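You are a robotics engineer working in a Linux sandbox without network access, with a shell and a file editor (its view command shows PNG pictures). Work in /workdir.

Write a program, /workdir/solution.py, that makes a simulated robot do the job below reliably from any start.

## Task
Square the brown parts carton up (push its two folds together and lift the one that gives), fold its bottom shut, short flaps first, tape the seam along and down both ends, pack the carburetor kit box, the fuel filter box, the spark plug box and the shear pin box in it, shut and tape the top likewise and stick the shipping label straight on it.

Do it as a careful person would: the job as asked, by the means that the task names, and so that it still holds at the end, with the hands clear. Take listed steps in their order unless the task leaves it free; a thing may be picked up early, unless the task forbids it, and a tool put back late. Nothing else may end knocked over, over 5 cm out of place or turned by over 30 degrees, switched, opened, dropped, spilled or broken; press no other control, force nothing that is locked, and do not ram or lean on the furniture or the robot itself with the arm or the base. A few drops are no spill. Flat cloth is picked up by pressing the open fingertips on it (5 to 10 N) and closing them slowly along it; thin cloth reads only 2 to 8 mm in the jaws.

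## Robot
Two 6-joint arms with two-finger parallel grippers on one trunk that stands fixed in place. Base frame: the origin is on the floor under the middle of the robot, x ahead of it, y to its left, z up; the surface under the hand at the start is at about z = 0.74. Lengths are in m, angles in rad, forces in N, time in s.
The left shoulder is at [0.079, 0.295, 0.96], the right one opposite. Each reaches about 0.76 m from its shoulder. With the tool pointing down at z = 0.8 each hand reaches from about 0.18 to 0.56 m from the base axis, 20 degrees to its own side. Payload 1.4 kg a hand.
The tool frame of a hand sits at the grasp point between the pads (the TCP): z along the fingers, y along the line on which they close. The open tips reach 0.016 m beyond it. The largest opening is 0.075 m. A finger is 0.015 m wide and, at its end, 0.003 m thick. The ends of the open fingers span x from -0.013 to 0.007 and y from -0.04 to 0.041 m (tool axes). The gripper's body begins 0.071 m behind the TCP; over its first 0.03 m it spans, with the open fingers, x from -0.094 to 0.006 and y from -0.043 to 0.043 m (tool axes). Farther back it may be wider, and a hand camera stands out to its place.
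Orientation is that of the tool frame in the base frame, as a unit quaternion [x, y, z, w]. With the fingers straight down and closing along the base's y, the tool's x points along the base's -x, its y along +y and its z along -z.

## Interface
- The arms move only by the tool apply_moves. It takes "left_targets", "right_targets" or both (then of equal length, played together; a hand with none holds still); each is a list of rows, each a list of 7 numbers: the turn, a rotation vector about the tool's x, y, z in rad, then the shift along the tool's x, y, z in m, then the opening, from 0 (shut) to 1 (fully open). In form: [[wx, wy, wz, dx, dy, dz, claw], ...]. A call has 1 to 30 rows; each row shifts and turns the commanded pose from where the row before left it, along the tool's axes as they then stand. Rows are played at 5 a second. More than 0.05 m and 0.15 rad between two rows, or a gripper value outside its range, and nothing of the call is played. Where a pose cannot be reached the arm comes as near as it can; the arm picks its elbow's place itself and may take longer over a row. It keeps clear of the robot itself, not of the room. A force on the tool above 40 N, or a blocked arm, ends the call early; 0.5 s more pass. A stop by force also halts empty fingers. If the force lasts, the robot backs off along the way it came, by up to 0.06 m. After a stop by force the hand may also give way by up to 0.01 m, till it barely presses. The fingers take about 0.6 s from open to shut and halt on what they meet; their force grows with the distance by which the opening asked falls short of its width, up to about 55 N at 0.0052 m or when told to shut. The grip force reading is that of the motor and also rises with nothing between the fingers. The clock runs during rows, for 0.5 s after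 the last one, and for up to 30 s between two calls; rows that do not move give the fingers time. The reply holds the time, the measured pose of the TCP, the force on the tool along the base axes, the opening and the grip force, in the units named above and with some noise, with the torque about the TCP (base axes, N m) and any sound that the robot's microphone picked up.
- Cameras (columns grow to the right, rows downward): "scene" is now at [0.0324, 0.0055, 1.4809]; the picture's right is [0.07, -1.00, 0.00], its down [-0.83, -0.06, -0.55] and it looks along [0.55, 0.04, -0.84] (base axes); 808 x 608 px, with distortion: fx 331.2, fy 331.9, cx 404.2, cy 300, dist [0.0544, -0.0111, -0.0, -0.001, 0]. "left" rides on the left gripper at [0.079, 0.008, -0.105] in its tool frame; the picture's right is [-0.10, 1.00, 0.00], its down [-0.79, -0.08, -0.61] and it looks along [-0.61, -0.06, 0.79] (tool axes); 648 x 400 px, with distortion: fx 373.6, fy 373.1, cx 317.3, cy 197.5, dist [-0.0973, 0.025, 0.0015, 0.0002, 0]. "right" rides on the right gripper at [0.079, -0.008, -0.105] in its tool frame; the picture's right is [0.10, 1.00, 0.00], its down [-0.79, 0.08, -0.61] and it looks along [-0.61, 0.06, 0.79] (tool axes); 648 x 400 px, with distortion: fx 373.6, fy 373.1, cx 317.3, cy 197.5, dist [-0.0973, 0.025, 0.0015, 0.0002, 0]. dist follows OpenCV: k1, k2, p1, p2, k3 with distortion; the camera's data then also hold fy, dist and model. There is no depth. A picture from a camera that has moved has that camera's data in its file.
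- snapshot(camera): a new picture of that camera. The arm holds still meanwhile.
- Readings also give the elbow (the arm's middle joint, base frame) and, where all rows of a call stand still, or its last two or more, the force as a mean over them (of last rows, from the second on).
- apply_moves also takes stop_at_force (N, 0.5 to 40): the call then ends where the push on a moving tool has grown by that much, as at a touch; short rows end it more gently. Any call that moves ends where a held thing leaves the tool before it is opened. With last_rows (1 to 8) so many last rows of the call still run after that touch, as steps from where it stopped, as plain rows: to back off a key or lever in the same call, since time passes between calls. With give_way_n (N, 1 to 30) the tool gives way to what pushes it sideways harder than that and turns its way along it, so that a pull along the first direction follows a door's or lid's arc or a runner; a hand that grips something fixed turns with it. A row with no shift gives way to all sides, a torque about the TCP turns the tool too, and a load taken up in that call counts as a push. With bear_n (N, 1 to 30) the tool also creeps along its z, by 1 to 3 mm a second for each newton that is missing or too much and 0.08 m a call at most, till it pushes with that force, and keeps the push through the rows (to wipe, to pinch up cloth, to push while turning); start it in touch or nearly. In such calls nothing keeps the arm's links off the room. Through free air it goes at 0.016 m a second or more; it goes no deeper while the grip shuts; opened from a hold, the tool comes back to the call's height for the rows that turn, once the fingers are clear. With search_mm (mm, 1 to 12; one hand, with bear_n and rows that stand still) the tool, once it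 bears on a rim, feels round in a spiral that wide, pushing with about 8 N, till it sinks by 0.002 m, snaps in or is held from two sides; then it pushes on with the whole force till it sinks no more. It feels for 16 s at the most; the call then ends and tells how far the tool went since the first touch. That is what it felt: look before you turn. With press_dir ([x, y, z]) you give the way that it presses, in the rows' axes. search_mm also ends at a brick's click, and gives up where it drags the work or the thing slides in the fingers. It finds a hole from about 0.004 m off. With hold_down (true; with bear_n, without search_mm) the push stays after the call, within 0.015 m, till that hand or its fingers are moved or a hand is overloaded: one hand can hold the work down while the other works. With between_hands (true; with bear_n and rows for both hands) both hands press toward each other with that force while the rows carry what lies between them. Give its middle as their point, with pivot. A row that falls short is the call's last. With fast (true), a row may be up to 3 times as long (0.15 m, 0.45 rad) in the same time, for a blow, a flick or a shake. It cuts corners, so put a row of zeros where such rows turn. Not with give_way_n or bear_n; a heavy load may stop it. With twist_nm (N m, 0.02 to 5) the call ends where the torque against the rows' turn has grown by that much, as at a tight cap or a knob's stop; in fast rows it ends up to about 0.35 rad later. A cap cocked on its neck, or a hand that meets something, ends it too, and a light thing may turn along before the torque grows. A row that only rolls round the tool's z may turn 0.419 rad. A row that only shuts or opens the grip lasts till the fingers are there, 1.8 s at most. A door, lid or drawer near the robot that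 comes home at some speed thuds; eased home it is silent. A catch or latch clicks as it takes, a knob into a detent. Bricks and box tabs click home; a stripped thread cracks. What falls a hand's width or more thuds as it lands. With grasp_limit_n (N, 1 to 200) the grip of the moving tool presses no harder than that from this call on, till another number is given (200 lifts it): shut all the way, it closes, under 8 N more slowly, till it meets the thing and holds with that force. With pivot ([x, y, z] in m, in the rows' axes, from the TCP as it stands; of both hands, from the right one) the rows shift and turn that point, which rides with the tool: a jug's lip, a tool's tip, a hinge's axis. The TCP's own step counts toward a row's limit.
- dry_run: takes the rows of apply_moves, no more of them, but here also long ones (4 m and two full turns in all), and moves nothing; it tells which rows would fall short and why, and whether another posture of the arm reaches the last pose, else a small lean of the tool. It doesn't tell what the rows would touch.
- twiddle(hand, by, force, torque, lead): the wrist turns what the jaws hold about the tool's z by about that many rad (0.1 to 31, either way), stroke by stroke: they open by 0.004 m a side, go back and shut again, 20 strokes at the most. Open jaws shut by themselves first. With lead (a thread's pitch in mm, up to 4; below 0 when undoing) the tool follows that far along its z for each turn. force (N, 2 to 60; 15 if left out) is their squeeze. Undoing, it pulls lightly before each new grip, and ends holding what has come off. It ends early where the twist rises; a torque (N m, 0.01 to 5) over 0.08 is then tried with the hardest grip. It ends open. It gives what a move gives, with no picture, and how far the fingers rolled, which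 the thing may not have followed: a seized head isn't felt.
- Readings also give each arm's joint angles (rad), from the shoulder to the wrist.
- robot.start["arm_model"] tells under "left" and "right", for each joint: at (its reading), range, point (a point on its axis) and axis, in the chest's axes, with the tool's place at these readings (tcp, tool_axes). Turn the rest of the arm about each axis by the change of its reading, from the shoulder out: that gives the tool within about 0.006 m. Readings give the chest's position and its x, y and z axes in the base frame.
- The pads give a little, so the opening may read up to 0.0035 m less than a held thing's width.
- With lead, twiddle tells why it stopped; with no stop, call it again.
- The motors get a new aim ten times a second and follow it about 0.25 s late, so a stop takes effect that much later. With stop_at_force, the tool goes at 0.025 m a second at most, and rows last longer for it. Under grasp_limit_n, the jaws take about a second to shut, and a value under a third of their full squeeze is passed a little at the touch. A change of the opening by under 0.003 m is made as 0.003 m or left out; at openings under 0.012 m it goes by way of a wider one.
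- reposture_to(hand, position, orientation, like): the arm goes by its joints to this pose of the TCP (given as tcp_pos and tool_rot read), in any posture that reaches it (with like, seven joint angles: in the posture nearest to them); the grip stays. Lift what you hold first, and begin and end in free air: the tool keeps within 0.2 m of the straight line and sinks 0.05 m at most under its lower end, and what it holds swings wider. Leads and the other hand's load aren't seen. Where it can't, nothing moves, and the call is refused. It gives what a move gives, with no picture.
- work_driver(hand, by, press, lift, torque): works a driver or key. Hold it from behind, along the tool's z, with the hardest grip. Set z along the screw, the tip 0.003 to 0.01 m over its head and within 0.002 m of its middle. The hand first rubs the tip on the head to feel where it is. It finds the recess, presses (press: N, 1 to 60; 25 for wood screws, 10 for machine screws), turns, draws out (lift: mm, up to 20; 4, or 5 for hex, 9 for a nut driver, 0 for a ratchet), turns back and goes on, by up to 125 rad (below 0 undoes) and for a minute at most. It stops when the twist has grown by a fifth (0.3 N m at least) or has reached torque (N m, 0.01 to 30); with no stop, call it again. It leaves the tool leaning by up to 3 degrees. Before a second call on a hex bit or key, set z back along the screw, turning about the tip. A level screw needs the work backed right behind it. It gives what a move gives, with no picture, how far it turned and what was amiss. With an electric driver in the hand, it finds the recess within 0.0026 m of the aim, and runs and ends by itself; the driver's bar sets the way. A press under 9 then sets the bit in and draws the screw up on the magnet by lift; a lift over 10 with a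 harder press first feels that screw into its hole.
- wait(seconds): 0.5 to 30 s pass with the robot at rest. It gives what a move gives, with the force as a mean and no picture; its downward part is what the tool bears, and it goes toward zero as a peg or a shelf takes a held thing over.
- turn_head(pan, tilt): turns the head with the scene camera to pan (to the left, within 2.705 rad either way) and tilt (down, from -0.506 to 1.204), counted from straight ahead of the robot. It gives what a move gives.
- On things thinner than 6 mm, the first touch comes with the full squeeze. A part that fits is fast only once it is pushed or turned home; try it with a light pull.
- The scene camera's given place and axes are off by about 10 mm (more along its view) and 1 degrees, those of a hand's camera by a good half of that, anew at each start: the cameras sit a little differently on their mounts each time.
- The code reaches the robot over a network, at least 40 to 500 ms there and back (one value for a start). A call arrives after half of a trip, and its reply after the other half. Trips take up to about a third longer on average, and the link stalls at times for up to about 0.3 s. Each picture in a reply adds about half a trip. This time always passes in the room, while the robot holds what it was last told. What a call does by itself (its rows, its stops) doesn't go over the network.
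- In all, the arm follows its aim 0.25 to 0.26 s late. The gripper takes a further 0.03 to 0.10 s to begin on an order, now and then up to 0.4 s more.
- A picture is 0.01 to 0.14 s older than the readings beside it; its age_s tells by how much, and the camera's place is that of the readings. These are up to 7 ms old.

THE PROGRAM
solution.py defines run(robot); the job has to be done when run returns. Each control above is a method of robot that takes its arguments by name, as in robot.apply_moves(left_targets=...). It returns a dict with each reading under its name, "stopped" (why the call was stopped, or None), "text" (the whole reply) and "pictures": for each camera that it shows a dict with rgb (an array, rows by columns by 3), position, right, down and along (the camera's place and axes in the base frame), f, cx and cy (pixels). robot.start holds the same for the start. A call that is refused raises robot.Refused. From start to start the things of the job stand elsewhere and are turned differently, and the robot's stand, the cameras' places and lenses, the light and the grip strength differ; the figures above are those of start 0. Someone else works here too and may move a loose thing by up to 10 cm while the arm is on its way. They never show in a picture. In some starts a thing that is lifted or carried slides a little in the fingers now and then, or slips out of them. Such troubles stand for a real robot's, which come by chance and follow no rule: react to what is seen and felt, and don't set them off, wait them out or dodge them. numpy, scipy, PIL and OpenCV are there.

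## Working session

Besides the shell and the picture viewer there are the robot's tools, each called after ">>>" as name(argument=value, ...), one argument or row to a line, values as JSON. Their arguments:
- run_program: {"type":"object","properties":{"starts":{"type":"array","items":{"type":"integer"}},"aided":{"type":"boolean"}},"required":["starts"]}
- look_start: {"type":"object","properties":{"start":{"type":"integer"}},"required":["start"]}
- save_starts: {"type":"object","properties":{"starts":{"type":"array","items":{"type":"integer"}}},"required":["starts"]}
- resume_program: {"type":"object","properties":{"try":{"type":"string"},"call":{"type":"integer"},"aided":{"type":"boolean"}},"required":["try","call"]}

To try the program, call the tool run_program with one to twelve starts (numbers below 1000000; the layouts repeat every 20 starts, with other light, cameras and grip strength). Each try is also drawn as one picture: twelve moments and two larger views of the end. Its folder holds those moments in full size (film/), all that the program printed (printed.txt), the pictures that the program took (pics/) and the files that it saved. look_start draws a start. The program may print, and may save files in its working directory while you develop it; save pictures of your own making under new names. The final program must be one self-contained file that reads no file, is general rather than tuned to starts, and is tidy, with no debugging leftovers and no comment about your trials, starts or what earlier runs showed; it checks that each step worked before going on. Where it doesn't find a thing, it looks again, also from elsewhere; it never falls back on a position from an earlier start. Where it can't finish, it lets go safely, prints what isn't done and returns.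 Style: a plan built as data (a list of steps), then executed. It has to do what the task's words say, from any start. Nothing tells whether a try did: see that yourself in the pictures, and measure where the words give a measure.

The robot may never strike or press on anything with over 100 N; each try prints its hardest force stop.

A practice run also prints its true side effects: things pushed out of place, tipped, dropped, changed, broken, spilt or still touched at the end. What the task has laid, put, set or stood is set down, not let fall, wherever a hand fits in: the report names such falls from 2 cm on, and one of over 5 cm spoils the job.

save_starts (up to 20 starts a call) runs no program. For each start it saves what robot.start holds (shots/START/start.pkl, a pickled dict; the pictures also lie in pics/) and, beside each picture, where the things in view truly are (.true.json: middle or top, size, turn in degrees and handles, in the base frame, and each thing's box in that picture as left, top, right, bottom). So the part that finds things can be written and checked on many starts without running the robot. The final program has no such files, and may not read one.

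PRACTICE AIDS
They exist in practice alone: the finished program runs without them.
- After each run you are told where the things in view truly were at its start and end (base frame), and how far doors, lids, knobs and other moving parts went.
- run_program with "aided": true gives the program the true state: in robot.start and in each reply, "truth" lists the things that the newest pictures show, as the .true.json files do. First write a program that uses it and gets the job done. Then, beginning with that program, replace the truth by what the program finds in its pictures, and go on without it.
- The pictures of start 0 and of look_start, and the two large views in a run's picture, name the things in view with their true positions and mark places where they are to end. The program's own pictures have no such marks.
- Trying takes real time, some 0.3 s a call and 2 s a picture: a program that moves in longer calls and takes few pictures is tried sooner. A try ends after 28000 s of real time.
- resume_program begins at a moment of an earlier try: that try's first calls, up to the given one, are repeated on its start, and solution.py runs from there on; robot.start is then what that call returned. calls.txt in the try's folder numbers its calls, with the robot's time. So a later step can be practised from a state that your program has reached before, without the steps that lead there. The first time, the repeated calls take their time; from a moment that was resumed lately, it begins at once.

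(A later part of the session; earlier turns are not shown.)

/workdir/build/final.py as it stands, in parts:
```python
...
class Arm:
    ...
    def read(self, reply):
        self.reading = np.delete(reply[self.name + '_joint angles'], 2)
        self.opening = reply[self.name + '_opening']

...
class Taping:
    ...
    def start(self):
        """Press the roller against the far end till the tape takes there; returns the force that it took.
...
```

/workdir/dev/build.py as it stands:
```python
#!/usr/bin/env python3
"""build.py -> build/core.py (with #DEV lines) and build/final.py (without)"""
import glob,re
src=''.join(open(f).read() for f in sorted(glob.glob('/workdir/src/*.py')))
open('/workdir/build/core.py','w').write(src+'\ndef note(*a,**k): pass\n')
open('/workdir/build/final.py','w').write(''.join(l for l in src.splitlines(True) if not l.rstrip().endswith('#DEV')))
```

```bash
cd /workdir; sed -n '81,$p' src/60_job.py | grep -v '#DEV$'; grep -v '#DEV$' src/62_square.py
```

```text
    def see_carton(self, flaps=None, blocks=()):
        """Find the standing carton, whose flaps should be at these angles and which the blocks partly hide."""
        carton = self.carton
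        if flaps is not None:
            carton.flaps = np.array(flaps, float)
        self.view = self.body.look()
        fit = carton.find(self.view, blocks if self.body.right.load else [self.gun.block(), *blocks], self.clutter)
        if fit.quality < .85:
            raise Trouble('the carton does not stand as it should')
        return carton


def fitted_poses(table, label, right):
    """The carton's poses, moved sideways till it is well on the table and the gun and hand clear the label's feeder."""
    def shifted(name, room, turn=0):
        place, bearing = POSES[name]
        poses = [(place + Y * shift, bearing + turn * shift) for shift in np.arange(-.04, .061, .01)]
        return max(poses, key=lambda pose: min(.03, room(*pose)) - .05 * size(pose[0] - place)
                   + min(.03, table.inset(upright(*pose, .25, .16, 0).corners())))

    def gun_room(place, bearing):
        zones = upright(place, bearing, .24, .17, .1), upright(place + level(bearing) * .13, bearing, .1, .07, .1)
        return min(zone.floor_gap(label.feeder()) for zone in zones)

    def hand_room(height, pitch, place, bearing):
        hand = arm_balls(right.side, palm(right, at_height(place, height), bearing, pitch).joints(right.side), WIDEST)
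        return min(label.feeder().gap(hand), label.block().gap(hand)) - .005

    return {'working': shifted('working', gun_room, 80), 'turning': shifted('turning', partial(hand_room, .8, -17)),
            'labelling': shifted('labelling', partial(hand_room, .82, 16))}


def survey(job):
    """Look round with all cameras, calibrate them and the arms, and find everything."""
    body, views = job.body, []
    for arm in body.arms:
        body.travel(arm, PARK[arm.side], UNSEEN)
    for pan, tilt in ((.4, .9), (-.4, .9), (0, .7), (0, 1.)):
        body.call('turn_head', pan=pan, tilt=tilt)
        views.append(body.look())
    for arm in body.arms:
        for x, y, z, bearing, tilt, roll in SURVEY:
            flip = -arm.side
            body.travel(arm, Goal(vec(x, flip * y, z), tool(flip * bearing, tilt, flip * roll)), UNSEEN)
            body.wait(.5)
            views.append(body.look(arm))
        body.travel(arm, PARK[arm.side], UNSEEN)
    calibration = Calibration(views)
    body.calibrate(calibration.result())
    body.casts = {side: colour_cast([view for view in views if view.side == side]) for side in body.casts}
    job.leaflet = find_leaflet(calibration.points[calibration.sure_marks()])
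    job.find(job.gun, job.flat, job.label, *job.boxes)
    view, flat = body.look(), job.flat.block()
    brown = (tinted(view, BROWN) > 0) & ~hidden(view, [flat.grown(.015)])
    job.table = find_table(view, [block.grown(.01) for block in job.blocks()[:-1]])
    job.poses = fitted_poses(job.table, job.label, body.right)
    job.clutter = binary_dilation(brown & hidden(view, [job.leaflet or UNSEEN[1]]))


# ---------------------------------------------------------------------------------------------
# Squaring the carton
# ---------------------------------------------------------------------------------------------

NAIL = vec(0, WIDEST / 2, .016)      # the inner face of one open fingertip
PINNING = 16


def pin_and_nail(flat):
    return (Goal(flat.point(.015, -.03, .012), tool(flat.bearing - 88, 33, -85), 0),
            Goal(flat.point(-.155, -.075, 0), tool(flat.bearing + 15, 28, -76), 1, at=NAIL))


def raising_ease(job, flat):
    """How easy it is to raise and take the flap of the flat carton, if it lies like this.

    Turned to the right, it brings the two hands too near each other.
    """
    (left, right), (pin, nail), blocks = job.body.arms, pin_and_nail(flat), job.blocks(job.flat)
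    hold = flap_hold(flat.point(-.053, .03, .009), spin(Z, flat.bearing), 44, grip=.85)
    return min(10 * job.table.inset(nail.place), (flat.bearing + 19) / 40,
               left.comfort(replace(pin, push=-PINNING * Z), blocks),
               *(right.comfort(goal, blocks) for goal in (nail, replace(nail, push=-5 * Z), nail.shifted(Z * .05),
                                                          hold, hold.shifted(-hold.turn[:, 2] * .055))))


def drag_track(arm, points, blocks):
    """The ease and the goals for a fingertip that presses along these points. It only grips up to a tilt of 30."""
    pull = 2.8 * unit(points[-1] - points[0] + 1e-6)
    turns = [tool(-arm.side * bearing, tilt, -arm.side * roll) for bearing, tilt, roll in (
        (0, 10, 0), (20, 20, 0), (20, 30, 0), (50, 30, 0), (50, 30, 85), (80, 30, 85))]
    tracks = [[Goal(point, turn, 0, pull - 8 * Z) for point in points] for turn in turns]
    return easiest((min(.3, *(arm.comfort(goal, blocks) for goal in (goals[0], goals[-1]))), goals) for goals in tracks)


def easiest(choices):
    return max(choices, key=lambda choice: choice[0])


def drag(job, thing, tracks):
    """Press fingertips on a thing and slide it along {arm: [goal, ...]}."""
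    body = job.body
    for arm, goals in tracks.items():
        job.travel(arm, goals[0].shifted(Z * .04, push=NOTHING))
    job.confirm(thing)
    body.move({arm: [replace(goals[0], push=push) for push in (NOTHING, -8 * Z)] for arm, goals in tracks.items()}, step=.01)
    lag = dict.fromkeys(tracks, NOTHING)
    for k in [*range(1, max(map(len, tracks.values()))), -1]:
        body.move({arm: [goals[k].shifted(lag[arm])] for arm, goals in tracks.items()}, step=.01)
        misses = {arm: goals[k].place - arm.point() for arm, goals in tracks.items()}
        if any(size(miss) > .03 or miss[2] > .011 for miss in misses.values()):
            break
        lag = {arm: (lag[arm] + .6 * at_height(miss, 0)).clip(-.02, .02) for arm, miss in misses.items()}
    body.move({arm: [arm.here(), arm.here().shifted(Z * .05)] for arm in tracks}, step=.015)


def drag_flat(job, spot):
    """Slide the flat carton to a spot, under a fingertip of each hand."""
    arms, flat, blocks = job.body.arms, job.flat, job.blocks(job.flat)
    poses = [flat.toward(spot, share) for share in np.linspace(0, 1, 2 + int(flat.way_to(spot) / .03))]

    def both(ahead):
        eases, tracks = zip(*[easiest(drag_track(arm, [pose.point(ahead, arm.side * aside, .011) for pose in poses], blocks)
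                                      for aside in (.085, .12, .06)) for arm in arms])
        return min(eases), dict(zip(arms, tracks))

    ease, tracks = easiest(map(both, (0, .04, -.04, .09, -.085)))
    drag(job, flat, tracks)
    flat.place, flat.bearing = spot.place, spot.bearing
    job.park()


def flat_spot(job):
    """The best spot for the flat carton. If need be, it nudges a box aside."""
    flat, fixed = job.flat, [block for block in job.blocks(job.flat, *job.boxes) if block.half[2]]

    def room(spot):
        block = spot.block()
        gap = min(block.floor_gap(box.block()) for box in job.boxes)
        return min(max(gap, (gap + .05) / 6), *map(block.floor_gap, fixed))

    def merit(spot):
        if room(spot) < .005:
            return room(spot) - 1
        squeeze = min(room(flat), room(spot), .015) - min(room(flat.toward(spot, share)) for share in (.25, .5, .75))
        return min(raising_ease(job, spot), 10 * room(spot) + .1, .35) - .6 * flat.way_to(spot) - 30 * max(0, squeeze)

    return max((FlatCarton(vec(x, y, TABLE), bearing) for x in np.arange(.38, .49, .015)
                for y in np.arange(-.14, .13, .02) for bearing in range(-12, 19, 5)), key=merit)


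def place_flat(job):
    """Slide the flat carton to where both hands can work on it."""
    for wanted in (.13, .11, .07, .03):
        job.find(job.flat)
        if raising_ease(job, job.flat) > wanted:
            return
        drag_flat(job, flat_spot(job))
    raise Trouble('the flat carton cannot be brought within reach')


def meet_edge(body, flat, nail):
    """Bring the fingertip against the flap, or under it if it is partly raised; returns where its crease is.

    The fingertip would stick on the table, so it skims just above.
    """
    right, ahead, floor = body.right, level(flat.bearing), body.right.point(NAIL)[2] - TABLE
    body.creep(right, *[replace(nail, place=flat.point(back, -.075, floor + .004))
                        for back in (-.155, -.15, -.143, -.136, -.129, -.122)])
    body.go(right, replace(nail, place=at_height(right.point(NAIL), TABLE + floor + .002), push=5 * ahead - Z), step=.006)
    miss = right.point(NAIL) - flat.point(-.128, -.075, floor)
    if miss @ ahead < -.018:
        raise Trouble('the fingertip does not reach the edge of the flap')
    if miss @ ahead > .016 or miss[2] > .009:
        return flat.point(-.053, -.075, floor + .004)
    return right.point(NAIL) + ahead * Carton.FLAP


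def raise_flap(job):
    """The left hand pins the flat carton, and a right fingertip bends its upper bottom flap up."""
    body, flat = job.body, job.flat
    left, right = body.arms
    place_flat(job)
    ahead, (pin, nail) = level(flat.bearing), pin_and_nail(flat)
    job.travel(left, pin.shifted(Z * .04))
    job.travel(right, nail.shifted(Z * .04))
    job.confirm(flat)
    body.move({left: [pin, replace(pin, push=-PINNING * Z)], right: [nail, replace(nail, push=-5 * Z)]}, step=.01)
    pin = replace(pin, place=left.point())
    body.go(left, replace(pin, push=-PINNING * Z - 2 * ahead))
    crease, force, last = meet_edge(body, flat, nail), 7, None

    def ray(angle):
        return Z * sin(angle) - ahead * cos(angle)

    for _ in range(14):
        reached = atan((right.point(NAIL) - crease)[2], (crease - right.point(NAIL)) @ ahead)
        if last is not None and last < 25 and reached > last + 35 and size(right.point(NAIL) - crease) > .065:
            raise Trouble('the fingertip has slipped off the flap')
        if reached > 70:
            break
        if last is not None and reached - last < 5:
            force = min(force + 1, 14)
        last, target = reached, min(reached + 12, 74)
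        push = force * ray((reached + target) / 2 + 90) - 4 * ray((reached + target) / 2)
        try:
            body.move({left: [replace(pin, push=at_height(-.6 * push, -PINNING))],
                       right: [replace(nail, place=crease + Carton.FLAP * ray(target), push=push)]}, step=.01)
        except Trouble:
            if reached < 50:
                raise
            break
    body.move({left: [replace(pin, push=-10 * Z), pin.shifted(Z * .02)],
               right: [replace(nail, place=flat.point(back, -.075, up)) for back, up in ((-.11, .06), (-.15, .05))]},
              step=.015)
    body.go(left, pin.shifted(vec(0, .15, .13)))
    body.go(right, replace(nail, place=flat.point(-.16, -.10, .13)))
    job.park()
    body.look()


def flap_hold(corner, wall, angle, **more):
    """The right hand on the raised flap, given the left end of its crease and its wall's axes."""
    inward = wall @ vec(cos(angle), 0, -sin(angle))
    return Goal(corner - wall[:, 1] * .095 - inward * .043, frame(inward, -wall[:, 1]), **more)


def pinch_flap(job):
    body, flat = job.body, job.flat
    right = body.right
    hold = flap_hold(flat.point(-.053, .03, .009), spin(Z, flat.bearing), 44, grip=.85)
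    job.travel(right, hold.shifted(-hold.turn[:, 2] * .055))
    body.go(right, hold, step=.01)
    body.set_grip(right, 0, grasp_limit_n=200)
    if not .0012 < right.opening < .009:
        raise Trouble('the flap is not between the fingers')
    right.put_back = partial(lay_flat, body, hold)


def lay_flat(body, hold):
    right = body.right
    if right.opening > .001:
        body.go(right, hold.shifted(Z * .08, grip=0), replace(hold, grip=0), step=.015)
    body.release(right, hold.grip)
    body.go(right, right.here().shifted(-right.turn()[:, 2] * .055), step=.015)


def unfolding(share):
    """The held wall's corner and axes, and the axes of the wall beside it, part way through."""
    def part(first, last):
        return first + (last - first) * share

    beside = spin(Z, part(5, 50)) @ spin(Y, part(8, 34)) @ spin(X, -part(12, 16))
    corner = vec(part(.33, .45), part(-.06, -.01), part(.96, 1.09) + .4 * share * (1 - share))
    return corner, beside @ spin(X, 176 * share), beside


def unfold(job):
    """Lift the carton by the flap and roll it against the left hand, so that its folds close in."""
    body = job.body
    left, right = body.arms

    def hands(share, lead):
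        corner, wall, beside = unfolding(share)
        post = Goal(corner + beside @ vec(.035, .105, .005 - lead), tool(-62 - 6 * share, 46 + 20 * share, -45), 0)
        return post, flap_hold(corner, wall, 36, grip=0)

    post, hold = hands(0, -.05)
    body.go(right, right.here().shifted(Z * .08), hold)
    body.travel(left, post.shifted(vec(0, .08, .03)), job.blocks())
    body.go(left, post)
    for shares in ((0, .1, .2, .3), (.4, .5, .6), (.7, .8, .9, 1)):
        posts, holds = zip(*[hands(share, .015 * share) for share in shares])
        body.move({left: posts, right: holds}, step=.02)
    post, hold = hands(1, .04)
    body.go(left, post, step=.01)
    body.wait(4)
    corner, _, beside = unfolding(1)
    body.go(left, *[replace(post, place=corner + beside @ spin(X, angle) @ vec(.035, .105, .005)) for angle in (20, 40)],
            Goal(vec(.38, .2, 1.15), tool(-50, 70, -45)), step=.02)
    job.park(left)


def stand_up(job):
    """Stand the squared carton bottom up, bend the held flap straight again and let go."""
    body = job.body
    right = body.right
    carton = Carton(*job.poses['working'], np.zeros(4))
    wall = np.c_[-Z, carton.along, -carton.across]
    corner = carton.point(Carton.LENGTH / 2, -Carton.WIDTH / 2, -Carton.BOARD)
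    start, lying, _ = unfolding(1)
    body.go(right, *[flap_hold(start + (corner + Z * .035 - start) * share, blend(lying, wall, share), 36)
                     for share in (.25, .5, .75, 1)])
    body.go(right, flap_hold(corner - Z * .005, wall, 35), step=.01)
    right.put_back = None
    corner = corner - Z * .005 + right.point() - flap_hold(corner - Z * .005, wall, 35).place
    body.go(right, *[flap_hold(corner, wall, angle, push=-5 * Z) for angle in (35, 25, 15, 5)], step=.01)
    here = right.here()
    body.go(right, here)
    body.set_grip(right, .8)
    body.go(right, here.shifted(Z * .03), here.shifted(vec(-.01, -.03, .06)), step=.015)
    job.carton = carton
    job.park()
    job.see_carton()
```

```bash
cd /workdir; grep -v '#DEV$' src/64_flaps.py; grep -v '#DEV$' src/68_turn.py
```

```text
# ---------------------------------------------------------------------------------------------
# Folding the flaps
# ---------------------------------------------------------------------------------------------

@dataclass
class Fold:
    """A fingertip that turns a flap about its crease."""
    arm: Arm
    crease: np.ndarray
    inward: np.ndarray
    turns: dict             # the hand's bearing, tilt and roll at some angles of the flap
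    grip: float
    radius: float = .055
    force: float = 4
    outward: float = 0
    at: np.ndarray = field(default_factory=TIP.copy)

    def ray(self, angle):
        return Z * cos(angle) + self.inward * sin(angle)

    def felt(self):
        """The fingertip's angle about the crease, and its distance from it."""
        offset = self.arm.point(self.at) - self.crease
        return nearest(atan(offset @ self.inward, offset[2]), 60), math.hypot(offset @ self.inward, offset[2])

    def goal(self, angle, push=NOTHING):
        return Goal(self.crease + self.radius * self.ray(angle), tool_along(angle, self.turns), self.grip, push, self.at)

    def beside(self, inward, up, angle):
        return Goal(self.crease + self.inward * inward + Z * up, tool_along(angle, self.turns), self.grip, at=self.at)


def turn_flaps(body, folds, goal, steady=None, wiggle=NOTHING, enough=180, lead=14, most=10, tries=16):
    """Turn flaps in step, each with no more force than it needs, and tell if they got to their goals.

    With one flap alone, the other hand stays at the goal `steady` and takes up the level force.
    Beyond the angle `enough`, or somewhat before it under a hard push, a flap that meets something
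    counts as there.
    """
    goal, before, trim = np.full(len(folds), goal, float), None, NOTHING
    for _ in range(tries):
        angles, radii = np.array([fold.felt() for fold in folds]).T
        stuck = np.zeros(len(folds), bool) if before is None else (
            (angles - before[0] < .3 * (before[1] - before[0])) & (before[1] - before[0] > 5))
        home = angles > enough - 6 * np.array([max(0, fold.force - 5) for fold in folds])
        goal = np.where(stuck & home, angles, goal)
        if (angles > goal - 3).all():
            return True
        stuck &= ~home
        targets = np.minimum(np.minimum(angles, angles.min() + lead) + lead, goal + 2)
        sways = (1, -.7, 0) if stuck.any() and angles.max() > 50 else (0,)
        goals = {}
        for k, fold in enumerate(folds):
            fold.force = min(most, fold.force + stuck[k])
            fold.outward = float(np.clip(fold.outward + 100 * (fold.radius - radii[k]), -2.5, 2.5))
            between = (angles[k] + targets[k]) / 2
            push = fold.force * fold.ray(between + 90) + fold.outward * fold.ray(between)
            goals[fold.arm] = [fold.goal(targets[k], push + wiggle * sway * fold.arm.side) for sway in sways]
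        if steady:
            other = body.other(fold.arm)
            trim = (trim + 120 * at_height(steady.place - other.point(steady.at), 0)).clip(-4, 4)
            goals[other] = [replace(steady, push=steady.push + trim - at_height(push, 0))]
        before = angles, targets
        body.move(goals, step=.012)
    return False


def short_folds(body, carton):
    bearing = carton.bearing
    return (Fold(body.left, carton.point(-.109, 0, -.008), carton.along,
                 {-45: (bearing, 42, 0), 0: (bearing, 24, 0), 25: (bearing, 25, 0), 60: (bearing, 35, 0),
                  100: (bearing, 42, 0), 145: (bearing, 30, 0)}, 1, .052),
            Fold(body.right, carton.point(.109, 0, -.008), -carton.along,
                 {-45: (77, 52, 30), 0: (89, 52, 30), 45: (89, 48, 35), 90: (109, 41, 24), 145: (97, 28, 6)}, 0))


def crease_alone(body, fold, other, angle):
    """Bend one short flap while the other hand backs up the opposite wall."""
    backing, force = other.beside(0, .004, -20), fold.force
    body.move({other.arm: [other.beside(-.012, .015, -20), backing],
               fold.arm: [fold.goal(-10), fold.goal(0, 2 * fold.inward)]}, step=.012)
    bent = turn_flaps(body, [fold], angle, backing, most=8, tries=12)
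    body.move({other.arm: [backing, backing, other.beside(-.02, .02, -20), other.goal(-20),
                           other.goal(0, 2 * other.inward)],
               fold.arm: [fold.goal(angle / 2), fold.goal(0)]}, step=.012)
    fold.force, fold.outward = force, 0
    return bent


def has_slid(job):
    """Whether the stiffer short flap has pushed the carton along, instead of turning half shut like the other."""
    carton = job.carton
    seen = replace(carton, flaps=np.r_[45, 45, carton.flaps[2:]])
    seen.find(job.body.look(), [job.gun.block()], job.clutter)
    return abs((seen.place - carton.place) @ carton.along) > .02


def fold_short_flaps(job, bends):
    """Bend the near and the far flap well past shut, so that they spring back to about level."""
    body, carton = job.body, keep_in_place(job) if job.carton.quarters else job.see_carton()
    if carton.flaps[2:].max() > 35:
        return
    folds = near, far = short_folds(body, carton)
    edges = [(fold, Carton.FLAP * sin(angle), Carton.FLAP * cos(angle) - .02, angle)
             for fold, angle in zip(folds, np.minimum(carton.flaps, 0))]
    for fold, inward, _, _ in edges:
        job.travel(fold.arm, fold.beside(inward - .04, .11, -45))
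    body.move({fold.arm: [fold.beside(inward - .035, up, angle)] for fold, inward, up, angle in edges})
    body.move({fold.arm: [replace(fold.beside(inward - .005, up, angle), push=2 * fold.inward)]
               for fold, inward, up, angle in edges}, step=.012)
    one_by_one, job.flaps_begun = job.flaps_begun, True
    if one_by_one:
        crease_alone(body, far, near, 85)
        crease_alone(body, near, far, 85)
    elif carton.quarters:
        crease_alone(body, far, near, 55)
    if not turn_flaps(body, folds, 45, most=7, tries=9) or not one_by_one and has_slid(job):
        body.move({fold.arm: [fold.beside(-.03, .055, 0), fold.beside(-.04, .11, -45)] for fold in folds}, step=.02)
        raise Trouble('the short flaps do not give')
    for fold in folds:
        fold.force = 5
    turn_flaps(body, folds, bends, wiggle=carton.across * 3, enough=min(bends) - 12)
    body.wait(5)
    body.move({fold.arm: [fold.beside(.045, .01, 90), fold.beside(.035, .05, 60), fold.beside(.015, .11, 60)]
               for fold in folds}, step=.02)
    job.park()
    if job.see_carton([90, 90, *carton.flaps[2:]]).flaps[1] < 55:
        raise Trouble('the far flap is not creased')
    if not carton.shows_near_flap(job.view):
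        carton.flaps[0] = -20
        raise Trouble('the near flap is not creased')
    job.flaps_begun = False


def long_folds(body, carton):
    along = -.07 if carton.quarters else -.02
    return (Fold(body.left, carton.point(along, .079, -.004), -carton.across,
                 {0: (-94, 52, -7), 90: (-94, 44, -42)}, 0, .058, 6, 1),
            Fold(body.right, carton.point(along, -.079, -.004), carton.across,
                 {angle: (carton.bearing + 90, tilt, 90) for angle, tilt in ((0, 55), (45, 46), (90, 40))}, 0, .054, 5))


def way_in(fold, flap):
    """A fingertip's way to the outside of a long flap that stands at this angle."""
    splay = min(flap, 0)
    return [fold.beside(.07 * sin(splay) - .035, .12, 0), fold.beside(.05 * sin(splay) - .03, .047, 0), fold.goal(splay)]


def approach(job, ways):
    """Bring the hands in together along {arm: [over, near, there]}."""
    for arm, way in ways.items():
        job.travel(arm, way[0])
    for k, step in ((1, .03), (2, .012)):
        job.body.move({arm: [way[k]] for arm, way in ways.items()}, step=step)


def steadying(carton, left):
    """The left hand's way in to where it backs up the carton while the right long flap is folded.

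    On the packed carton it stands astride the left flap, so that its inner finger holds down the
    near flap, which the boxes keep from being bent far enough to lie level by itself.
    """
    if carton.quarters:
        astride = Goal(carton.point(-.075, .075, -.012), tool(carton.bearing, 45), .6)
        return [astride.shifted(Z * .12), astride, astride.shifted(carton.across * -.018)]
    return [left.beside(-.035, .12, 0), left.beside(-.025, .032, 0), left.beside(0, .032, 0)]


def fold_long_flaps(job):
    """Press the long flaps shut, one after the other, until they are creased."""
    body, carton = job.body, job.see_carton()
    folds = left, right = long_folds(body, carton)
    over, near, steady = way = steadying(carton, left)
    approach(job, {left.arm: way, right.arm: way_in(right, carton.flaps[3])})
    if not turn_flaps(body, [right], 35, steady, most=9, tries=9):
        raise Trouble('the long flap catches on the short ones')
    turn_flaps(body, [right], 87, steady)
    body.move({left.arm: [near], right.arm: [right.goal(90, -8 * Z)]}, step=.012)
    pin = Goal(right.arm.point() - .004 * Z, tool(carton.bearing + 90, 21, 90), 0, -11 * Z)
    way = way_in(left, carton.flaps[2])
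    body.go(left.arm, *([over, *way[:2]] if carton.quarters else way[1:2]))
    body.move({left.arm: way[2:], right.arm: [pin]}, step=.012)
    turn_flaps(body, [left], 87, pin)
    body.move({left.arm: [left.goal(90, -8 * Z)], right.arm: [pin]}, step=.012)
    body.wait(10)
    body.move({fold.arm: [fold.goal(60), fold.goal(30), fold.beside(.01, .11, 30)] for fold in folds}, step=.02)
    job.park()
    if job.see_carton([90, 90, 53, 53]).flaps[2:].min() < 30:
        raise Trouble('a long flap is not creased')


# ---------------------------------------------------------------------------------------------
# Carrying the carton between both hands
# ---------------------------------------------------------------------------------------------

def palm(arm, place, bearing, pitch, out=0., squeeze=0., lift=0.):
    """An open hand with the outer face of a finger flat on a long wall of a carton at this place.

    To stand farther `out`, it closes its fingers, which spares it room on its other side.
    """
    outward, closed = level(bearing + 90) * arm.side, max(0, out - .012)
    return Goal(place + outward * (Carton.WIDTH / 2 + Carton.BOARD + out - closed),
                tool(bearing, pitch) @ spin(X, 18 * arm.side), 1 - 2 * closed / WIDEST,
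                Z * lift - outward * squeeze, vec(-.022, -arm.side * .052, -.02))


def carry(job, height, pitch, path, squeeze=7):
    """Squeeze the carton between both hands, take it through (place, bearing, pitch) and let go."""
    body, carton = job.body, job.carton
    start = at_height(carton.place, height), carton.bearing

    def hands(*poses, step=.012):
        body.move({arm: [palm(arm, *pose) for pose in poses] for arm in body.arms}, step=step, swing=.1)

    def palms():
        return np.array([arm.point(palm(arm, *start, 0).at) for arm in body.arms])

    for arm in body.arms:
        job.travel(arm, palm(arm, start[0] + Z * .02, start[1], min(pitch, 45), .045))
    hands((*start, pitch, .04), step=.025)
    hands((*start, pitch, .025), (*start, pitch, .012), (*start, pitch, .005), (*start, pitch, 0, squeeze))
    offset = palms().mean(0) - start[0]
    for pose in path[:-1]:
        if not .135 < size(np.subtract(*palms())) < .185:
            raise Trouble('the carton is not between the hands')
        hands((*pose, 0, squeeze, .5))
    place, bearing, pitch = path[-1]
    carton.place, carton.bearing = at_height(place, TABLE), bearing
    place = place + at_height(place + offset - palms().mean(0), 0).clip(-.015, .015)
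    hands((place + Z * .015, bearing, pitch, 0, squeeze, .5), (place - Z * .006, bearing, pitch, 0, squeeze))
    hands((place, bearing, pitch, .012), (place, bearing, pitch, .045))
    hands((place + Z * .02, bearing, max(pitch, 16), .045), step=.025)


def shift_carton(job, purpose):
    """Bring the carton to its pose for a purpose."""
    (place, bearing), carton = job.poses[purpose], job.see_carton()
    height = max(carton.middle[2] + .008, TABLE + .082)
    carry(job, height, 16, [(at_height(carton.place + (place - carton.place) * share, height + .018 * (share < 1)),
                             carton.bearing + (bearing - carton.bearing) * share, 16) for share in (0, .5, .99, 1)])
    job.park()
    job.see_carton()


def keep_in_place(job, purpose='working', distance=.025, angles=(-4, 6)):
    """Find the carton, and bring it back to its pose if it has strayed."""
    (place, bearing), carton = job.poses[purpose], job.see_carton()
    if size(carton.place - place) > distance or not angles[0] < carton.bearing - bearing < angles[1]:
        shift_carton(job, purpose)
    return carton


def count_quarters(job):
    """See how far the carton has been tipped. Its outline hardly tells, but the tape on its upper face does."""
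    carton = job.carton
    carton.quarters = 2
    middle, far = job.see_carton([0] * 4).shows_tape(job.view, (-.03, .075), TABLE + .183)
    carton.quarters, carton.flaps = (0, np.full(4, 90.)) if middle else (1 if far else 2, np.zeros(4))
    return carton.quarters


def quarter_turn(job, quarters):
    """Tip the carton a quarter turn away from the robot, in the air."""
    if count_quarters(job) >= quarters:
        return
    (place, bearing), carton = job.poses['turning'], keep_in_place(job, 'turning', .045, (-12, 12))
    low, high, end = ((.865, .925, .849), (.86, .90, .80))[carton.quarters]
    path = [(at_height(carton.place, (low + high) / 2), carton.bearing, 68)]
    path += [(at_height(place, high), bearing, pitch) for pitch in (56, 37, 19, 0)]
    carry(job, low, 68, path + [(at_height(place, end), bearing, -17)], 9)
    job.park()
    if count_quarters(job) < quarters:
        raise Trouble('the carton has swung back between the hands')
```

```bash
cd /workdir; grep -v '#DEV$' src/66_tape.py
```

```text
# ---------------------------------------------------------------------------------------------
# The tape gun
# ---------------------------------------------------------------------------------------------

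@dataclass
class GunGrip:
    """A grip on the gun's handle: the fingertips' place and the hand's axes, in the gun's axes."""
    tip: np.ndarray
    turn: np.ndarray

    def own(self, point):
        """A point of the gun in the tool frame."""
        return (point - self.tip) @ self.turn + TIP

    def drooped(self, angle):
        """The grip after the gun's head has sunk by this angle about the fingertips."""
        return replace(self, turn=spin(Y, -angle) @ self.turn)

    def goal(self, roller, axes, grip=0, **more):
        return Goal(roller, axes @ self.turn, grip, at=self.own(Gun.ROLLER), **more)

    def lying(self, gun, rise=0., grip=0, **more):
        return self.goal(gun.point(Gun.ROLLER + Z * rise), spin(Z, gun.bearing), grip, **more)

    def ease(self, arm, gun, blocks=()):
        return min(arm.comfort(self.lying(gun, rise, 1), blocks) for rise in (0, .07))

    def load(self):
        balls = np.r_[ball_row(-.05 * X, .05 * X, .016, 5), ball_row(vec(.18, -.02, 0), Gun.ROLLER, .024, 3),
                      [[*(Gun.ROLL + .03 * level(angle)), .028] for angle in range(0, 360, 60)]]
        return Load(np.c_[self.own(balls[:, :3]), balls[:, 3]], Gun.WEIGHT, self.own(Gun.BALANCE))


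# The gun can be reached as it lies only with the first grip, and can tape only with the second.
TURNING_GRIP = GunGrip(vec(0, 0, -.022), tool(0, 0))
TAPING_GRIP = GunGrip(vec(.046, 0, -.022), tool(0, 8, 180))


def see_gun(body, gun):
    """Correct the gun's place by the right hand's camera."""
    body.wait(.5)
    seen = replace(gun)
    fit = seen.refine(body.look(body.right))
    if fit.cover - fit.spill < .65 or size(seen.place - gun.place) > .045 or abs(seen.bearing - gun.bearing) > 15:
        raise Trouble('the tape gun is not where it was')
    gun.place, gun.bearing = seen.place, seen.bearing


def held_red(body):
    """The pixels of the right hand's camera that show the gun's red parts."""
    view = body.look(body.right)
    redness = balanced(view)[..., 1:].prod(2) * (tinted(view, PALE_RED) > 0)
    return redness > .4 * np.percentile(redness, 99)


def grip_gun(job, hold):
    """Take the gun by its handle and lift it off the table."""
    body, gun, right = job.body, job.gun, job.body.right
    job.find(gun)
    sighted = replace(gun)
    job.travel(right, hold.lying(gun, .07, 1))
    see_gun(body, gun)
    body.go(right, hold.lying(gun, .055, 1), hold.lying(gun, .03, 1))
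    body.go(right, hold.lying(gun, 0, 1), step=.012)
    body.set_grip(right, 0, grasp_limit_n=200)
    if not .015 < right.opening < .027:
        raise Trouble('the handle of the tape gun is not between the fingers')
    before = held_red(body)
    right.load, right.put_back = hold.load(), partial(lay_gun, job, hold, replace(gun))
    if job.gun_home is None:
        job.gun_home, job.gun_sighted = replace(gun), sighted
    body.go(right, hold.lying(gun, .01), hold.lying(gun, .045), right.ease(hold.lying(gun, .11)), step=.015)
    after = held_red(body)
    if (before & after).sum() < .8 * (before | after).sum():
        raise Trouble('the tape gun has turned in the fingers')


def lay_gun(job, hold, spot):
    """Lay the gun down at a spot and take the hand away."""
    body, right = job.body, job.body.right
    body.travel(right, hold.lying(spot, .11), job.blocks(job.gun))
    body.go(right, hold.lying(spot, .045), step=.015)
    body.go(right, hold.lying(spot, .01), hold.lying(spot, -.002, bearing_load=False), step=.008)
    here = right.here()
    body.release(right, .8)
    job.gun.place, job.gun.bearing = spot.place, spot.bearing
    body.go(right, here.shifted(Z * .02), right.ease(here.shifted(Z * .09)))
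    job.park(right)


def turning_spot(job):
    """A free spot near its own where the gun, turned crosswise, can be taken with either grip."""
    home, right = job.gun_home, job.body.right
    blocks = job.blocks(job.gun) + [upright(job.poses['working'][0], 0, .3, .36, .01)]
    spots = []
    for ahead in np.arange(-.14, .03, .02):
        for aside in np.arange(-.16, .05, .02):
            for bearing in home.bearing + np.arange(-150, -70, 10):
                roll = home.point(Gun.ROLL + vec(ahead, aside, 0))
                spots.append(Gun(roll - spin(Z, bearing) @ Gun.ROLL, bearing))

    def merit(spot):
        room = min(job.table.inset(np.array([spot.place, spot.middle])) - .02,
                   *(spot.block().floor_gap(block) for block in blocks))
        if room < 0:
            return room - 1
        reach = min(hold.ease(right, spot, blocks) for hold in (TURNING_GRIP, TAPING_GRIP))
        return min(reach, 10 * room, .3) - .3 * size(spot.middle - home.middle)

    return max(spots, key=merit)


def turn_gun(job):
    """Lay the gun so that it can be taken for taping, unless it lies so already."""
    job.find(job.gun)
    if job.gun_spot and TAPING_GRIP.ease(job.body.right, job.gun) > 0:
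        return
    grip_gun(job, TURNING_GRIP)
    job.gun_spot = job.gun_spot or turning_spot(job)
    lay_gun(job, TURNING_GRIP, job.gun_spot)


def return_gun(job):
    grip_gun(job, TURNING_GRIP)
    lay_gun(job, TURNING_GRIP, job.gun_home)
    job.find(job.gun)
    now, before = job.gun, job.gun_sighted
    if size(now.block().middle - before.block().middle) > .032 or abs(now.bearing - before.bearing) > 15:
        raise Trouble('the tape gun is not back in its place')


class Taping:
    """One run of the gun's roller: up the far end, along the seam and down the near end.

    The roller's place is counted along, across and up from the middle of the carton's upper face.
    `lean` is how far the handle leans toward the robot. Tape is heard to rip off the roll wherever
    it takes, and to snap where it is cut.
    """
    END, RADIUS = Carton.LENGTH / 2 + Carton.BOARD, .013
    WALL, START, FINISH = END + RADIUS, -.049, -.052
    SIDESTEP = .006     # once it presses, the roller runs this much to the right of where it was seen

    def __init__(self, job):
        self.job, self.body, self.carton = job, job.body, job.carton
        self.grip = TAPING_GRIP
        self.bias = vec(0, -.004, -.016)    # what the roller's place reads too much
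        self.trim = NOTHING                 # added to the commands, to make up for the joints' friction
        self.hold = None                    # the left hand's goal
        self.body.sounds = []

    def roller(self):
        offset = self.body.right.point(self.grip.own(Gun.ROLLER)) - self.carton.point(0, 0, 0)
        return offset @ spin(Z, self.carton.bearing) - self.bias

    def touching(self, axis, value):
        """The roller touches the carton, so along this axis its place is known."""
        self.bias = self.bias + axis * (self.roller() @ axis - value)

    def goal(self, along, up, lean, ahead=0., down=0.):
        carton = self.carton
        return self.grip.goal(carton.point(*(self.bias + self.trim + (along, 0, up))),
                              spin(Z, carton.bearing) @ spin(Y, -lean) @ np.c_[-Z, X, -Y],
                              push=carton.along * ahead - Z * down)

    def roll(self, along, up, lean, ahead=0., down=0., step=.008):
        """Move the roller while it pushes; the left hand pushes back."""
        free = vec(0, 1, down == 0)
        self.trim = self.trim * free
        goals = {self.body.right: [self.goal(along, up, lean, ahead, down)]}
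        if self.hold:
            goals[self.body.left] = [replace(self.hold, push=self.hold.push - self.carton.along * ahead * .7)]
        self.body.move(goals, step=step)
        self.trim = (self.trim + (vec(0, 0, up) - self.roller()) * free * (0, .7, .5)).clip(-.02, .02)

    def straddle(self):
        """The open left hand presses both long flaps shut, near the end that is taped last.

        Its fingers then close in toward the seam, where they have more leverage.
        """
        body, carton = self.body, self.carton
        press = Goal(carton.point(-.07, 0, 0), tool(carton.bearing, 38), 1)
        gaping = Z * .06 * cos(min(90, *carton.flaps[2:]))
        self.job.travel(body.left, press.shifted(Z * .09))
        body.go(body.left, press.shifted(gaping), press.shifted(.4 * gaping, push=-8 * Z),
                press.shifted(.2 * gaping, push=-11 * Z), step=.012)
        for grip in np.linspace(.9, .45, 6):
            centring = (300 * at_height(press.place - body.left.point(), 0)).clip(-2.5, 2.5)
            body.go(body.left, *[replace(press, grip=grip, push=centring - 12 * Z)] * 2, step=.012)
        self.hold = replace(press, grip=grip, push=-12 * Z)
        seen, self.job.view = replace(carton, flaps=np.full(4, 90.)), body.look()
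        if seen.find(self.job.view, clutter=self.job.clutter).quality > .85 and size(seen.place - carton.place) < .022:
            carton.place, carton.bearing = seen.place, seen.bearing

    def sight(self):
        """Bring the gun behind the carton, and see from the head how it truly hangs in the fingers."""
        body, right, carton = self.body, self.body.right, self.carton
        body.travel(right, self.goal(self.WALL + .035, .05, 5), self.job.blocks(self.job.gun))
        body.wait(.5)
        view, background = body.look(), binary_dilation(tinted(self.job.view, PALE_GUN_COLOURS) > 0)
        evidence = np.maximum(tinted(view, RED), np.minimum(tinted(view, PALE_GUN_COLOURS), ~background))

        def shape(values):
            grip, shift = self.grip.drooped(values[0]), spin(Z, carton.bearing) @ (Y * values[1] - self.bias)
            return [right.point(NOTHING) + shift + grip.own(solid) @ right.turn().T
                    for solid in (Gun.HANDLE, Gun.REEL, Gun.LOOSE_TAPE)]

        fit = Fit(view, evidence, shape, [(droop, 0) for droop in (0, -6, 6, 12, 20)], (3, .006), hidden(view))
        droop, aside = fit.values
        if abs(droop) > 13 or abs(aside) > .025:
            raise Trouble('the tape gun has turned in the fingers')
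        self.grip = self.grip.drooped(droop)
        self.bias = self.bias - Y * (aside - self.SIDESTEP)

    def meet_far_end(self, up):
        self.roll(self.WALL + .03, up + .008, 2, step=.02)
        for along in np.arange(self.WALL + .005, self.WALL - .07, -.012):
            self.roll(along, up, 2)
            if self.roller()[0] - along > .016:
                return True
        return False

    def start(self):
        """Press the roller against the far end till the tape takes there; returns the force that it took.

        If the roller is too low, the gun's frame meets the carton's edge first.
        """
        for up in (self.START, self.START + .012):
            if self.meet_far_end(up):
                for force, rise in zip((7, 7, 7.5, 8, 8.5), np.linspace(.004, .012, 5)):
                    self.touching(X, self.WALL)
                    self.roll(self.WALL, up + rise, 2, -force)
                    if self.body.sounds[-1:] == ['rip']:
                        self.body.sounds = []
                        return force
        self.roll(self.WALL + .035, up, 2)
        self.roll(self.WALL + .035, .06, 5, step=.02)
        raise Trouble('the tape does not take on the far end')

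    def far_end(self, force):
        self.touching(X, self.WALL)
        up = self.roller()[2]
        while self.roller()[0] > self.WALL - .02:
            up += .01 if up < -.02 else .005
            if up > .045:
                raise Trouble('the roller does not get over the far edge of the carton')
            push = np.interp(self.roller()[2], (-.013, -.005), (force, 3))
            self.roll(self.WALL, up, np.interp(up, (-.03, .03), (2, 10)), -push)
        if 'rip' not in self.body.sounds:
            raise Trouble('the tape does not run up the far end')
        if self.roller()[0] < .07:      # it has sprung so far that the tape would get a gap
            self.roll(.09, self.RADIUS + .01, 10)
        self.roll(min(self.roller()[0], .095), self.RADIUS, 12, 0, 7)
        if abs(self.roller()[2] - self.RADIUS) > .018:
            raise Trouble('the roller is not on top of the carton')
        self.touching(Z, self.RADIUS)

    def seam(self):
        body, carton = self.body, self.carton
        for along in (.07, .045, .02):
            if along < self.roller()[0]:
                self.roll(along, self.RADIUS, 13, -1, 7)
        here, self.hold = body.left.here(), None
        body.go(body.left, here, *[here.shifted(spin(Z, carton.bearing) @ step) for step in (
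            vec(-.02, 0, .015), vec(-.05, 0, .03), vec(-.06, .05, .05), vec(-.03, .18, .06))], step=.015)
        for along, lean in ((-.01, 14), (-.04, 19), (-.065, 32), (-.085, 48)):
            self.roll(along, self.RADIUS, lean, -1, 7)

    def near_edge(self):
        """The left hand braces the carton while the roller drops over its near edge."""
        body, carton = self.body, self.carton
        brace = Goal(carton.point(.045, .022, 0), tool(carton.bearing - 42, 29, -30), 0)
        body.go(body.left, body.left.ease(brace.shifted(carton.across * .08 + Z * .07)), brace.shifted(Z * .025))
        self.hold = replace(brace, push=-9 * Z)
        body.go(body.left, brace, self.hold, step=.012)
        self.bias = self.bias - .003 * Y
        self.roll(-.095, self.RADIUS, 48, 0, 6)
        self.touching(Z, self.RADIUS)
        along = self.roller()[0]
        while self.roller()[2] > self.RADIUS - .006 and along > -.17:
            along -= .005
            self.roll(along, self.RADIUS, 48, 0, np.interp(along, (-.118, -.106), (3.5, 6)))
        for _ in range(4):
            self.roll(min(-self.WALL, self.roller()[0]), -.018, 48)
            if self.roller()[2] < -.013:
                return
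        raise Trouble('the roller does not get down over the near edge of the carton')

    def near_end(self):
        """Roll down the near end, and bring the blade in to cut the tape."""
        body, rips = self.body, self.body.sounds.count('rip')
        for up, lean, force in ((-.018, 48, 3), *((up, 48, 7) for up in (-.018, -.03, -.042, self.FINISH)),
                                *((self.FINISH, lean, 5) for lean in (40, 32, 24))):
            if 'snap' not in body.sounds:
                self.roll(-self.WALL, up, lean, force)
        depth = self.roller()[2]
        self.roll(-self.WALL - .03, -.045, 30)
        here, self.hold = body.left.here(), None
        body.go(body.left, here, body.left.ease(here.shifted(self.carton.across * .06 + Z * .06)), step=.02)
        self.job.park(body.left)
        self.roll(-self.WALL - .035, .06, 22, step=.02)
        if body.sounds.count('rip') == rips or depth > -.035:
            raise Trouble('the tape does not run in one piece down the near end')


def take_gun(job):
    keep_in_place(job, 'working', .018, (-3, 8))
    grip_gun(job, TAPING_GRIP)


def tape(job):
    run = Taping(job)
    run.straddle()
    run.sight()
    run.far_end(run.start())
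    run.seam()
    run.near_edge()
    run.near_end()


def put_gun(job):
    if job.body.right.load:
        lay_gun(job, TAPING_GRIP, job.gun_spot)


def check_tape(job):
    carton = job.see_carton([90] * 4)
    if not carton.shows_tape(job.view, np.linspace(-.085, .085, 10), carton.point(0, 0, -.003)[2]).all():
        raise Trouble('the tape does not run all along the seam')
```

```bash
cd /workdir; python3 dev/build.py; cat > dev/lint.py <<'EOF'
import ast,re,collections,builtins,symtable
s=open('/workdir/build/final.py').read(); t=ast.parse(s)
uses=collections.Counter()
for n in ast.walk(t):
    if isinstance(n,ast.Name) and isinstance(n.ctx,ast.Load): uses[n.id]+=1
    if isinstance(n,ast.Attribute) and isinstance(n.ctx,ast.Load): uses[n.attr]+=1
    if isinstance(n,ast.keyword) and n.arg: uses['kw:'+n.arg]+=1
for n in ast.walk(t):
    if isinstance(n,(ast.FunctionDef,ast.ClassDef)) and not uses[n.name] and not n.name.startswith('__'): print('unused def',n.name,n.lineno)
    if isinstance(n,(ast.Import,ast.ImportFrom)):
        for a in n.names:
            if not uses[a.asname or a.name]: print('unused import',a.name)
    if isinstance(n,ast.Name) and isinstance(n.ctx,ast.Store) and not uses[n.id] and n.id!='_': print('unused name',n.id,n.lineno)
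    if isinstance(n,ast.Attribute) and isinstance(n.ctx,ast.Store) and not uses[n.attr]: print('unused attr',n.attr,n.lineno)
    if isinstance(n,ast.FunctionDef):
        loads={m.id for m in ast.walk(n) if isinstance(m,ast.Name) and isinstance(m.ctx,ast.Load)}
        stores={m.id for m in ast.walk(n) if isinstance(m,ast.Name) and isinstance(m.ctx,ast.Store)}|{a.arg for a in n.args.args}
        un=stores-loads-{'_','self'}
        if un: print('unused local',n.name,un,n.lineno)
top=symtable.symtable(s,'f','exec'); names={x.get_name() for x in top.get_symbols() if x.is_assigned() or x.is_imported() or x.is_namespace()}
def walk(tb):
    for x in tb.get_symbols():
        if x.is_global() and x.is_referenced() and x.get_name() not in names and not hasattr(builtins,x.get_name()): print('UNDEFINED',x.get_name(),tb.get_name())
    for c in tb.get_children(): walk(c)
walk(top)
for i,l in enumerate(s.split('\n'),1):
    if len(l)>120: print(i,len(l),l)
    if l!=l.rstrip(): print('trailing',i)
for m in re.finditer(r'\n{4,}',s): print('blank run at',s[:m.start()].count('\n'))
EOF
python3 dev/lint.py
```

```text
unused local drag_flat {'ease'} 1422
584 126         view.robot = np.concatenate([arm_balls(each.side, each.joints(), each.opening)[:FINGER_BALLS if each is arm else None]
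591 123         tracks = {arm: [(*arm.aim, arm.grip), *track, *track[-1:] * (count - len(track))] for arm, track in tracks.items()}
594 128             reply = self.call('apply_moves', **options, **{arm.name + '_targets': as_rows(part) for arm, part in parts.items()})
736 122     """The colour of the table in a picture: that of the pixels there which are about as grey as the camera shows grey."""
776 121             cv2.circle(mask, pixel.astype(int).tolist(), int((radius + .003) * slant / depth * view.focus[0] + 2), 1, -1)
788 121     return np.minimum.reduce([(saturation - edge) / .12, hue_depth(hue, low, high), (brightness - .2) / .05]).clip(-1, 1)
953 122         fit = Fit(view, self.evidence(view), self.shape, [(*self.place[:2], self.bearing)], (.008, .008, 5), hidden(view))
997 126         fit = search(view, self.evidence(view), self.shape, self.HEIGHT, range(0, 360, 4), hidden(view, blocks), thickest, .7)
1130 124         rim = np.array([X * along * (self.LENGTH + self.BOARD) + level(90 + self.shear) * across * (self.WIDTH + self.BOARD)
1155 124         starts = [np.r_[place[:2], self.bearing + turn, 0, self.flaps][:count] for place in places for turn in (-15, 0, 15)]
1238 126 POSES = {'working': (vec(.41, -.04, TABLE), -26), 'turning': (vec(.42, 0, TABLE), 0), 'labelling': (vec(.44, .04, TABLE), 10)}
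1411 125     body.move({arm: [replace(goals[0], push=push) for push in (NOTHING, -8 * Z)] for arm, goals in tracks.items()}, step=.01)
1428 124         eases, tracks = zip(*[easiest(drag_track(arm, [pose.point(ahead, arm.side * aside, .011) for pose in poses], blocks)
1475 122     body.go(right, replace(nail, place=at_height(right.point(NAIL), TABLE + floor + .002), push=5 * ahead - Z), step=.006)
1584 121     body.go(left, *[replace(post, place=corner + beside @ spin(X, angle) @ vec(.035, .105, .005)) for angle in (20, 40)],
1638 121         return Goal(self.crease + self.radius * self.ray(angle), tool_along(angle, self.turns), self.grip, push, self.at)
1757 121     return [fold.beside(.07 * sin(splay) - .035, .12, 0), fold.beside(.05 * sin(splay) - .03, .047, 0), fold.goal(splay)]
2293 121     """The easiest of these grips on a box as it lies, or a step from there: its ease, the grip and the box's bearing."""
2647 124     out = [held(up, 24, .01, back) for up, back in ((.011, 0), (.011, 0), (.011, 0), (.012, .01), (.015, .025), (.02, .04))]
```

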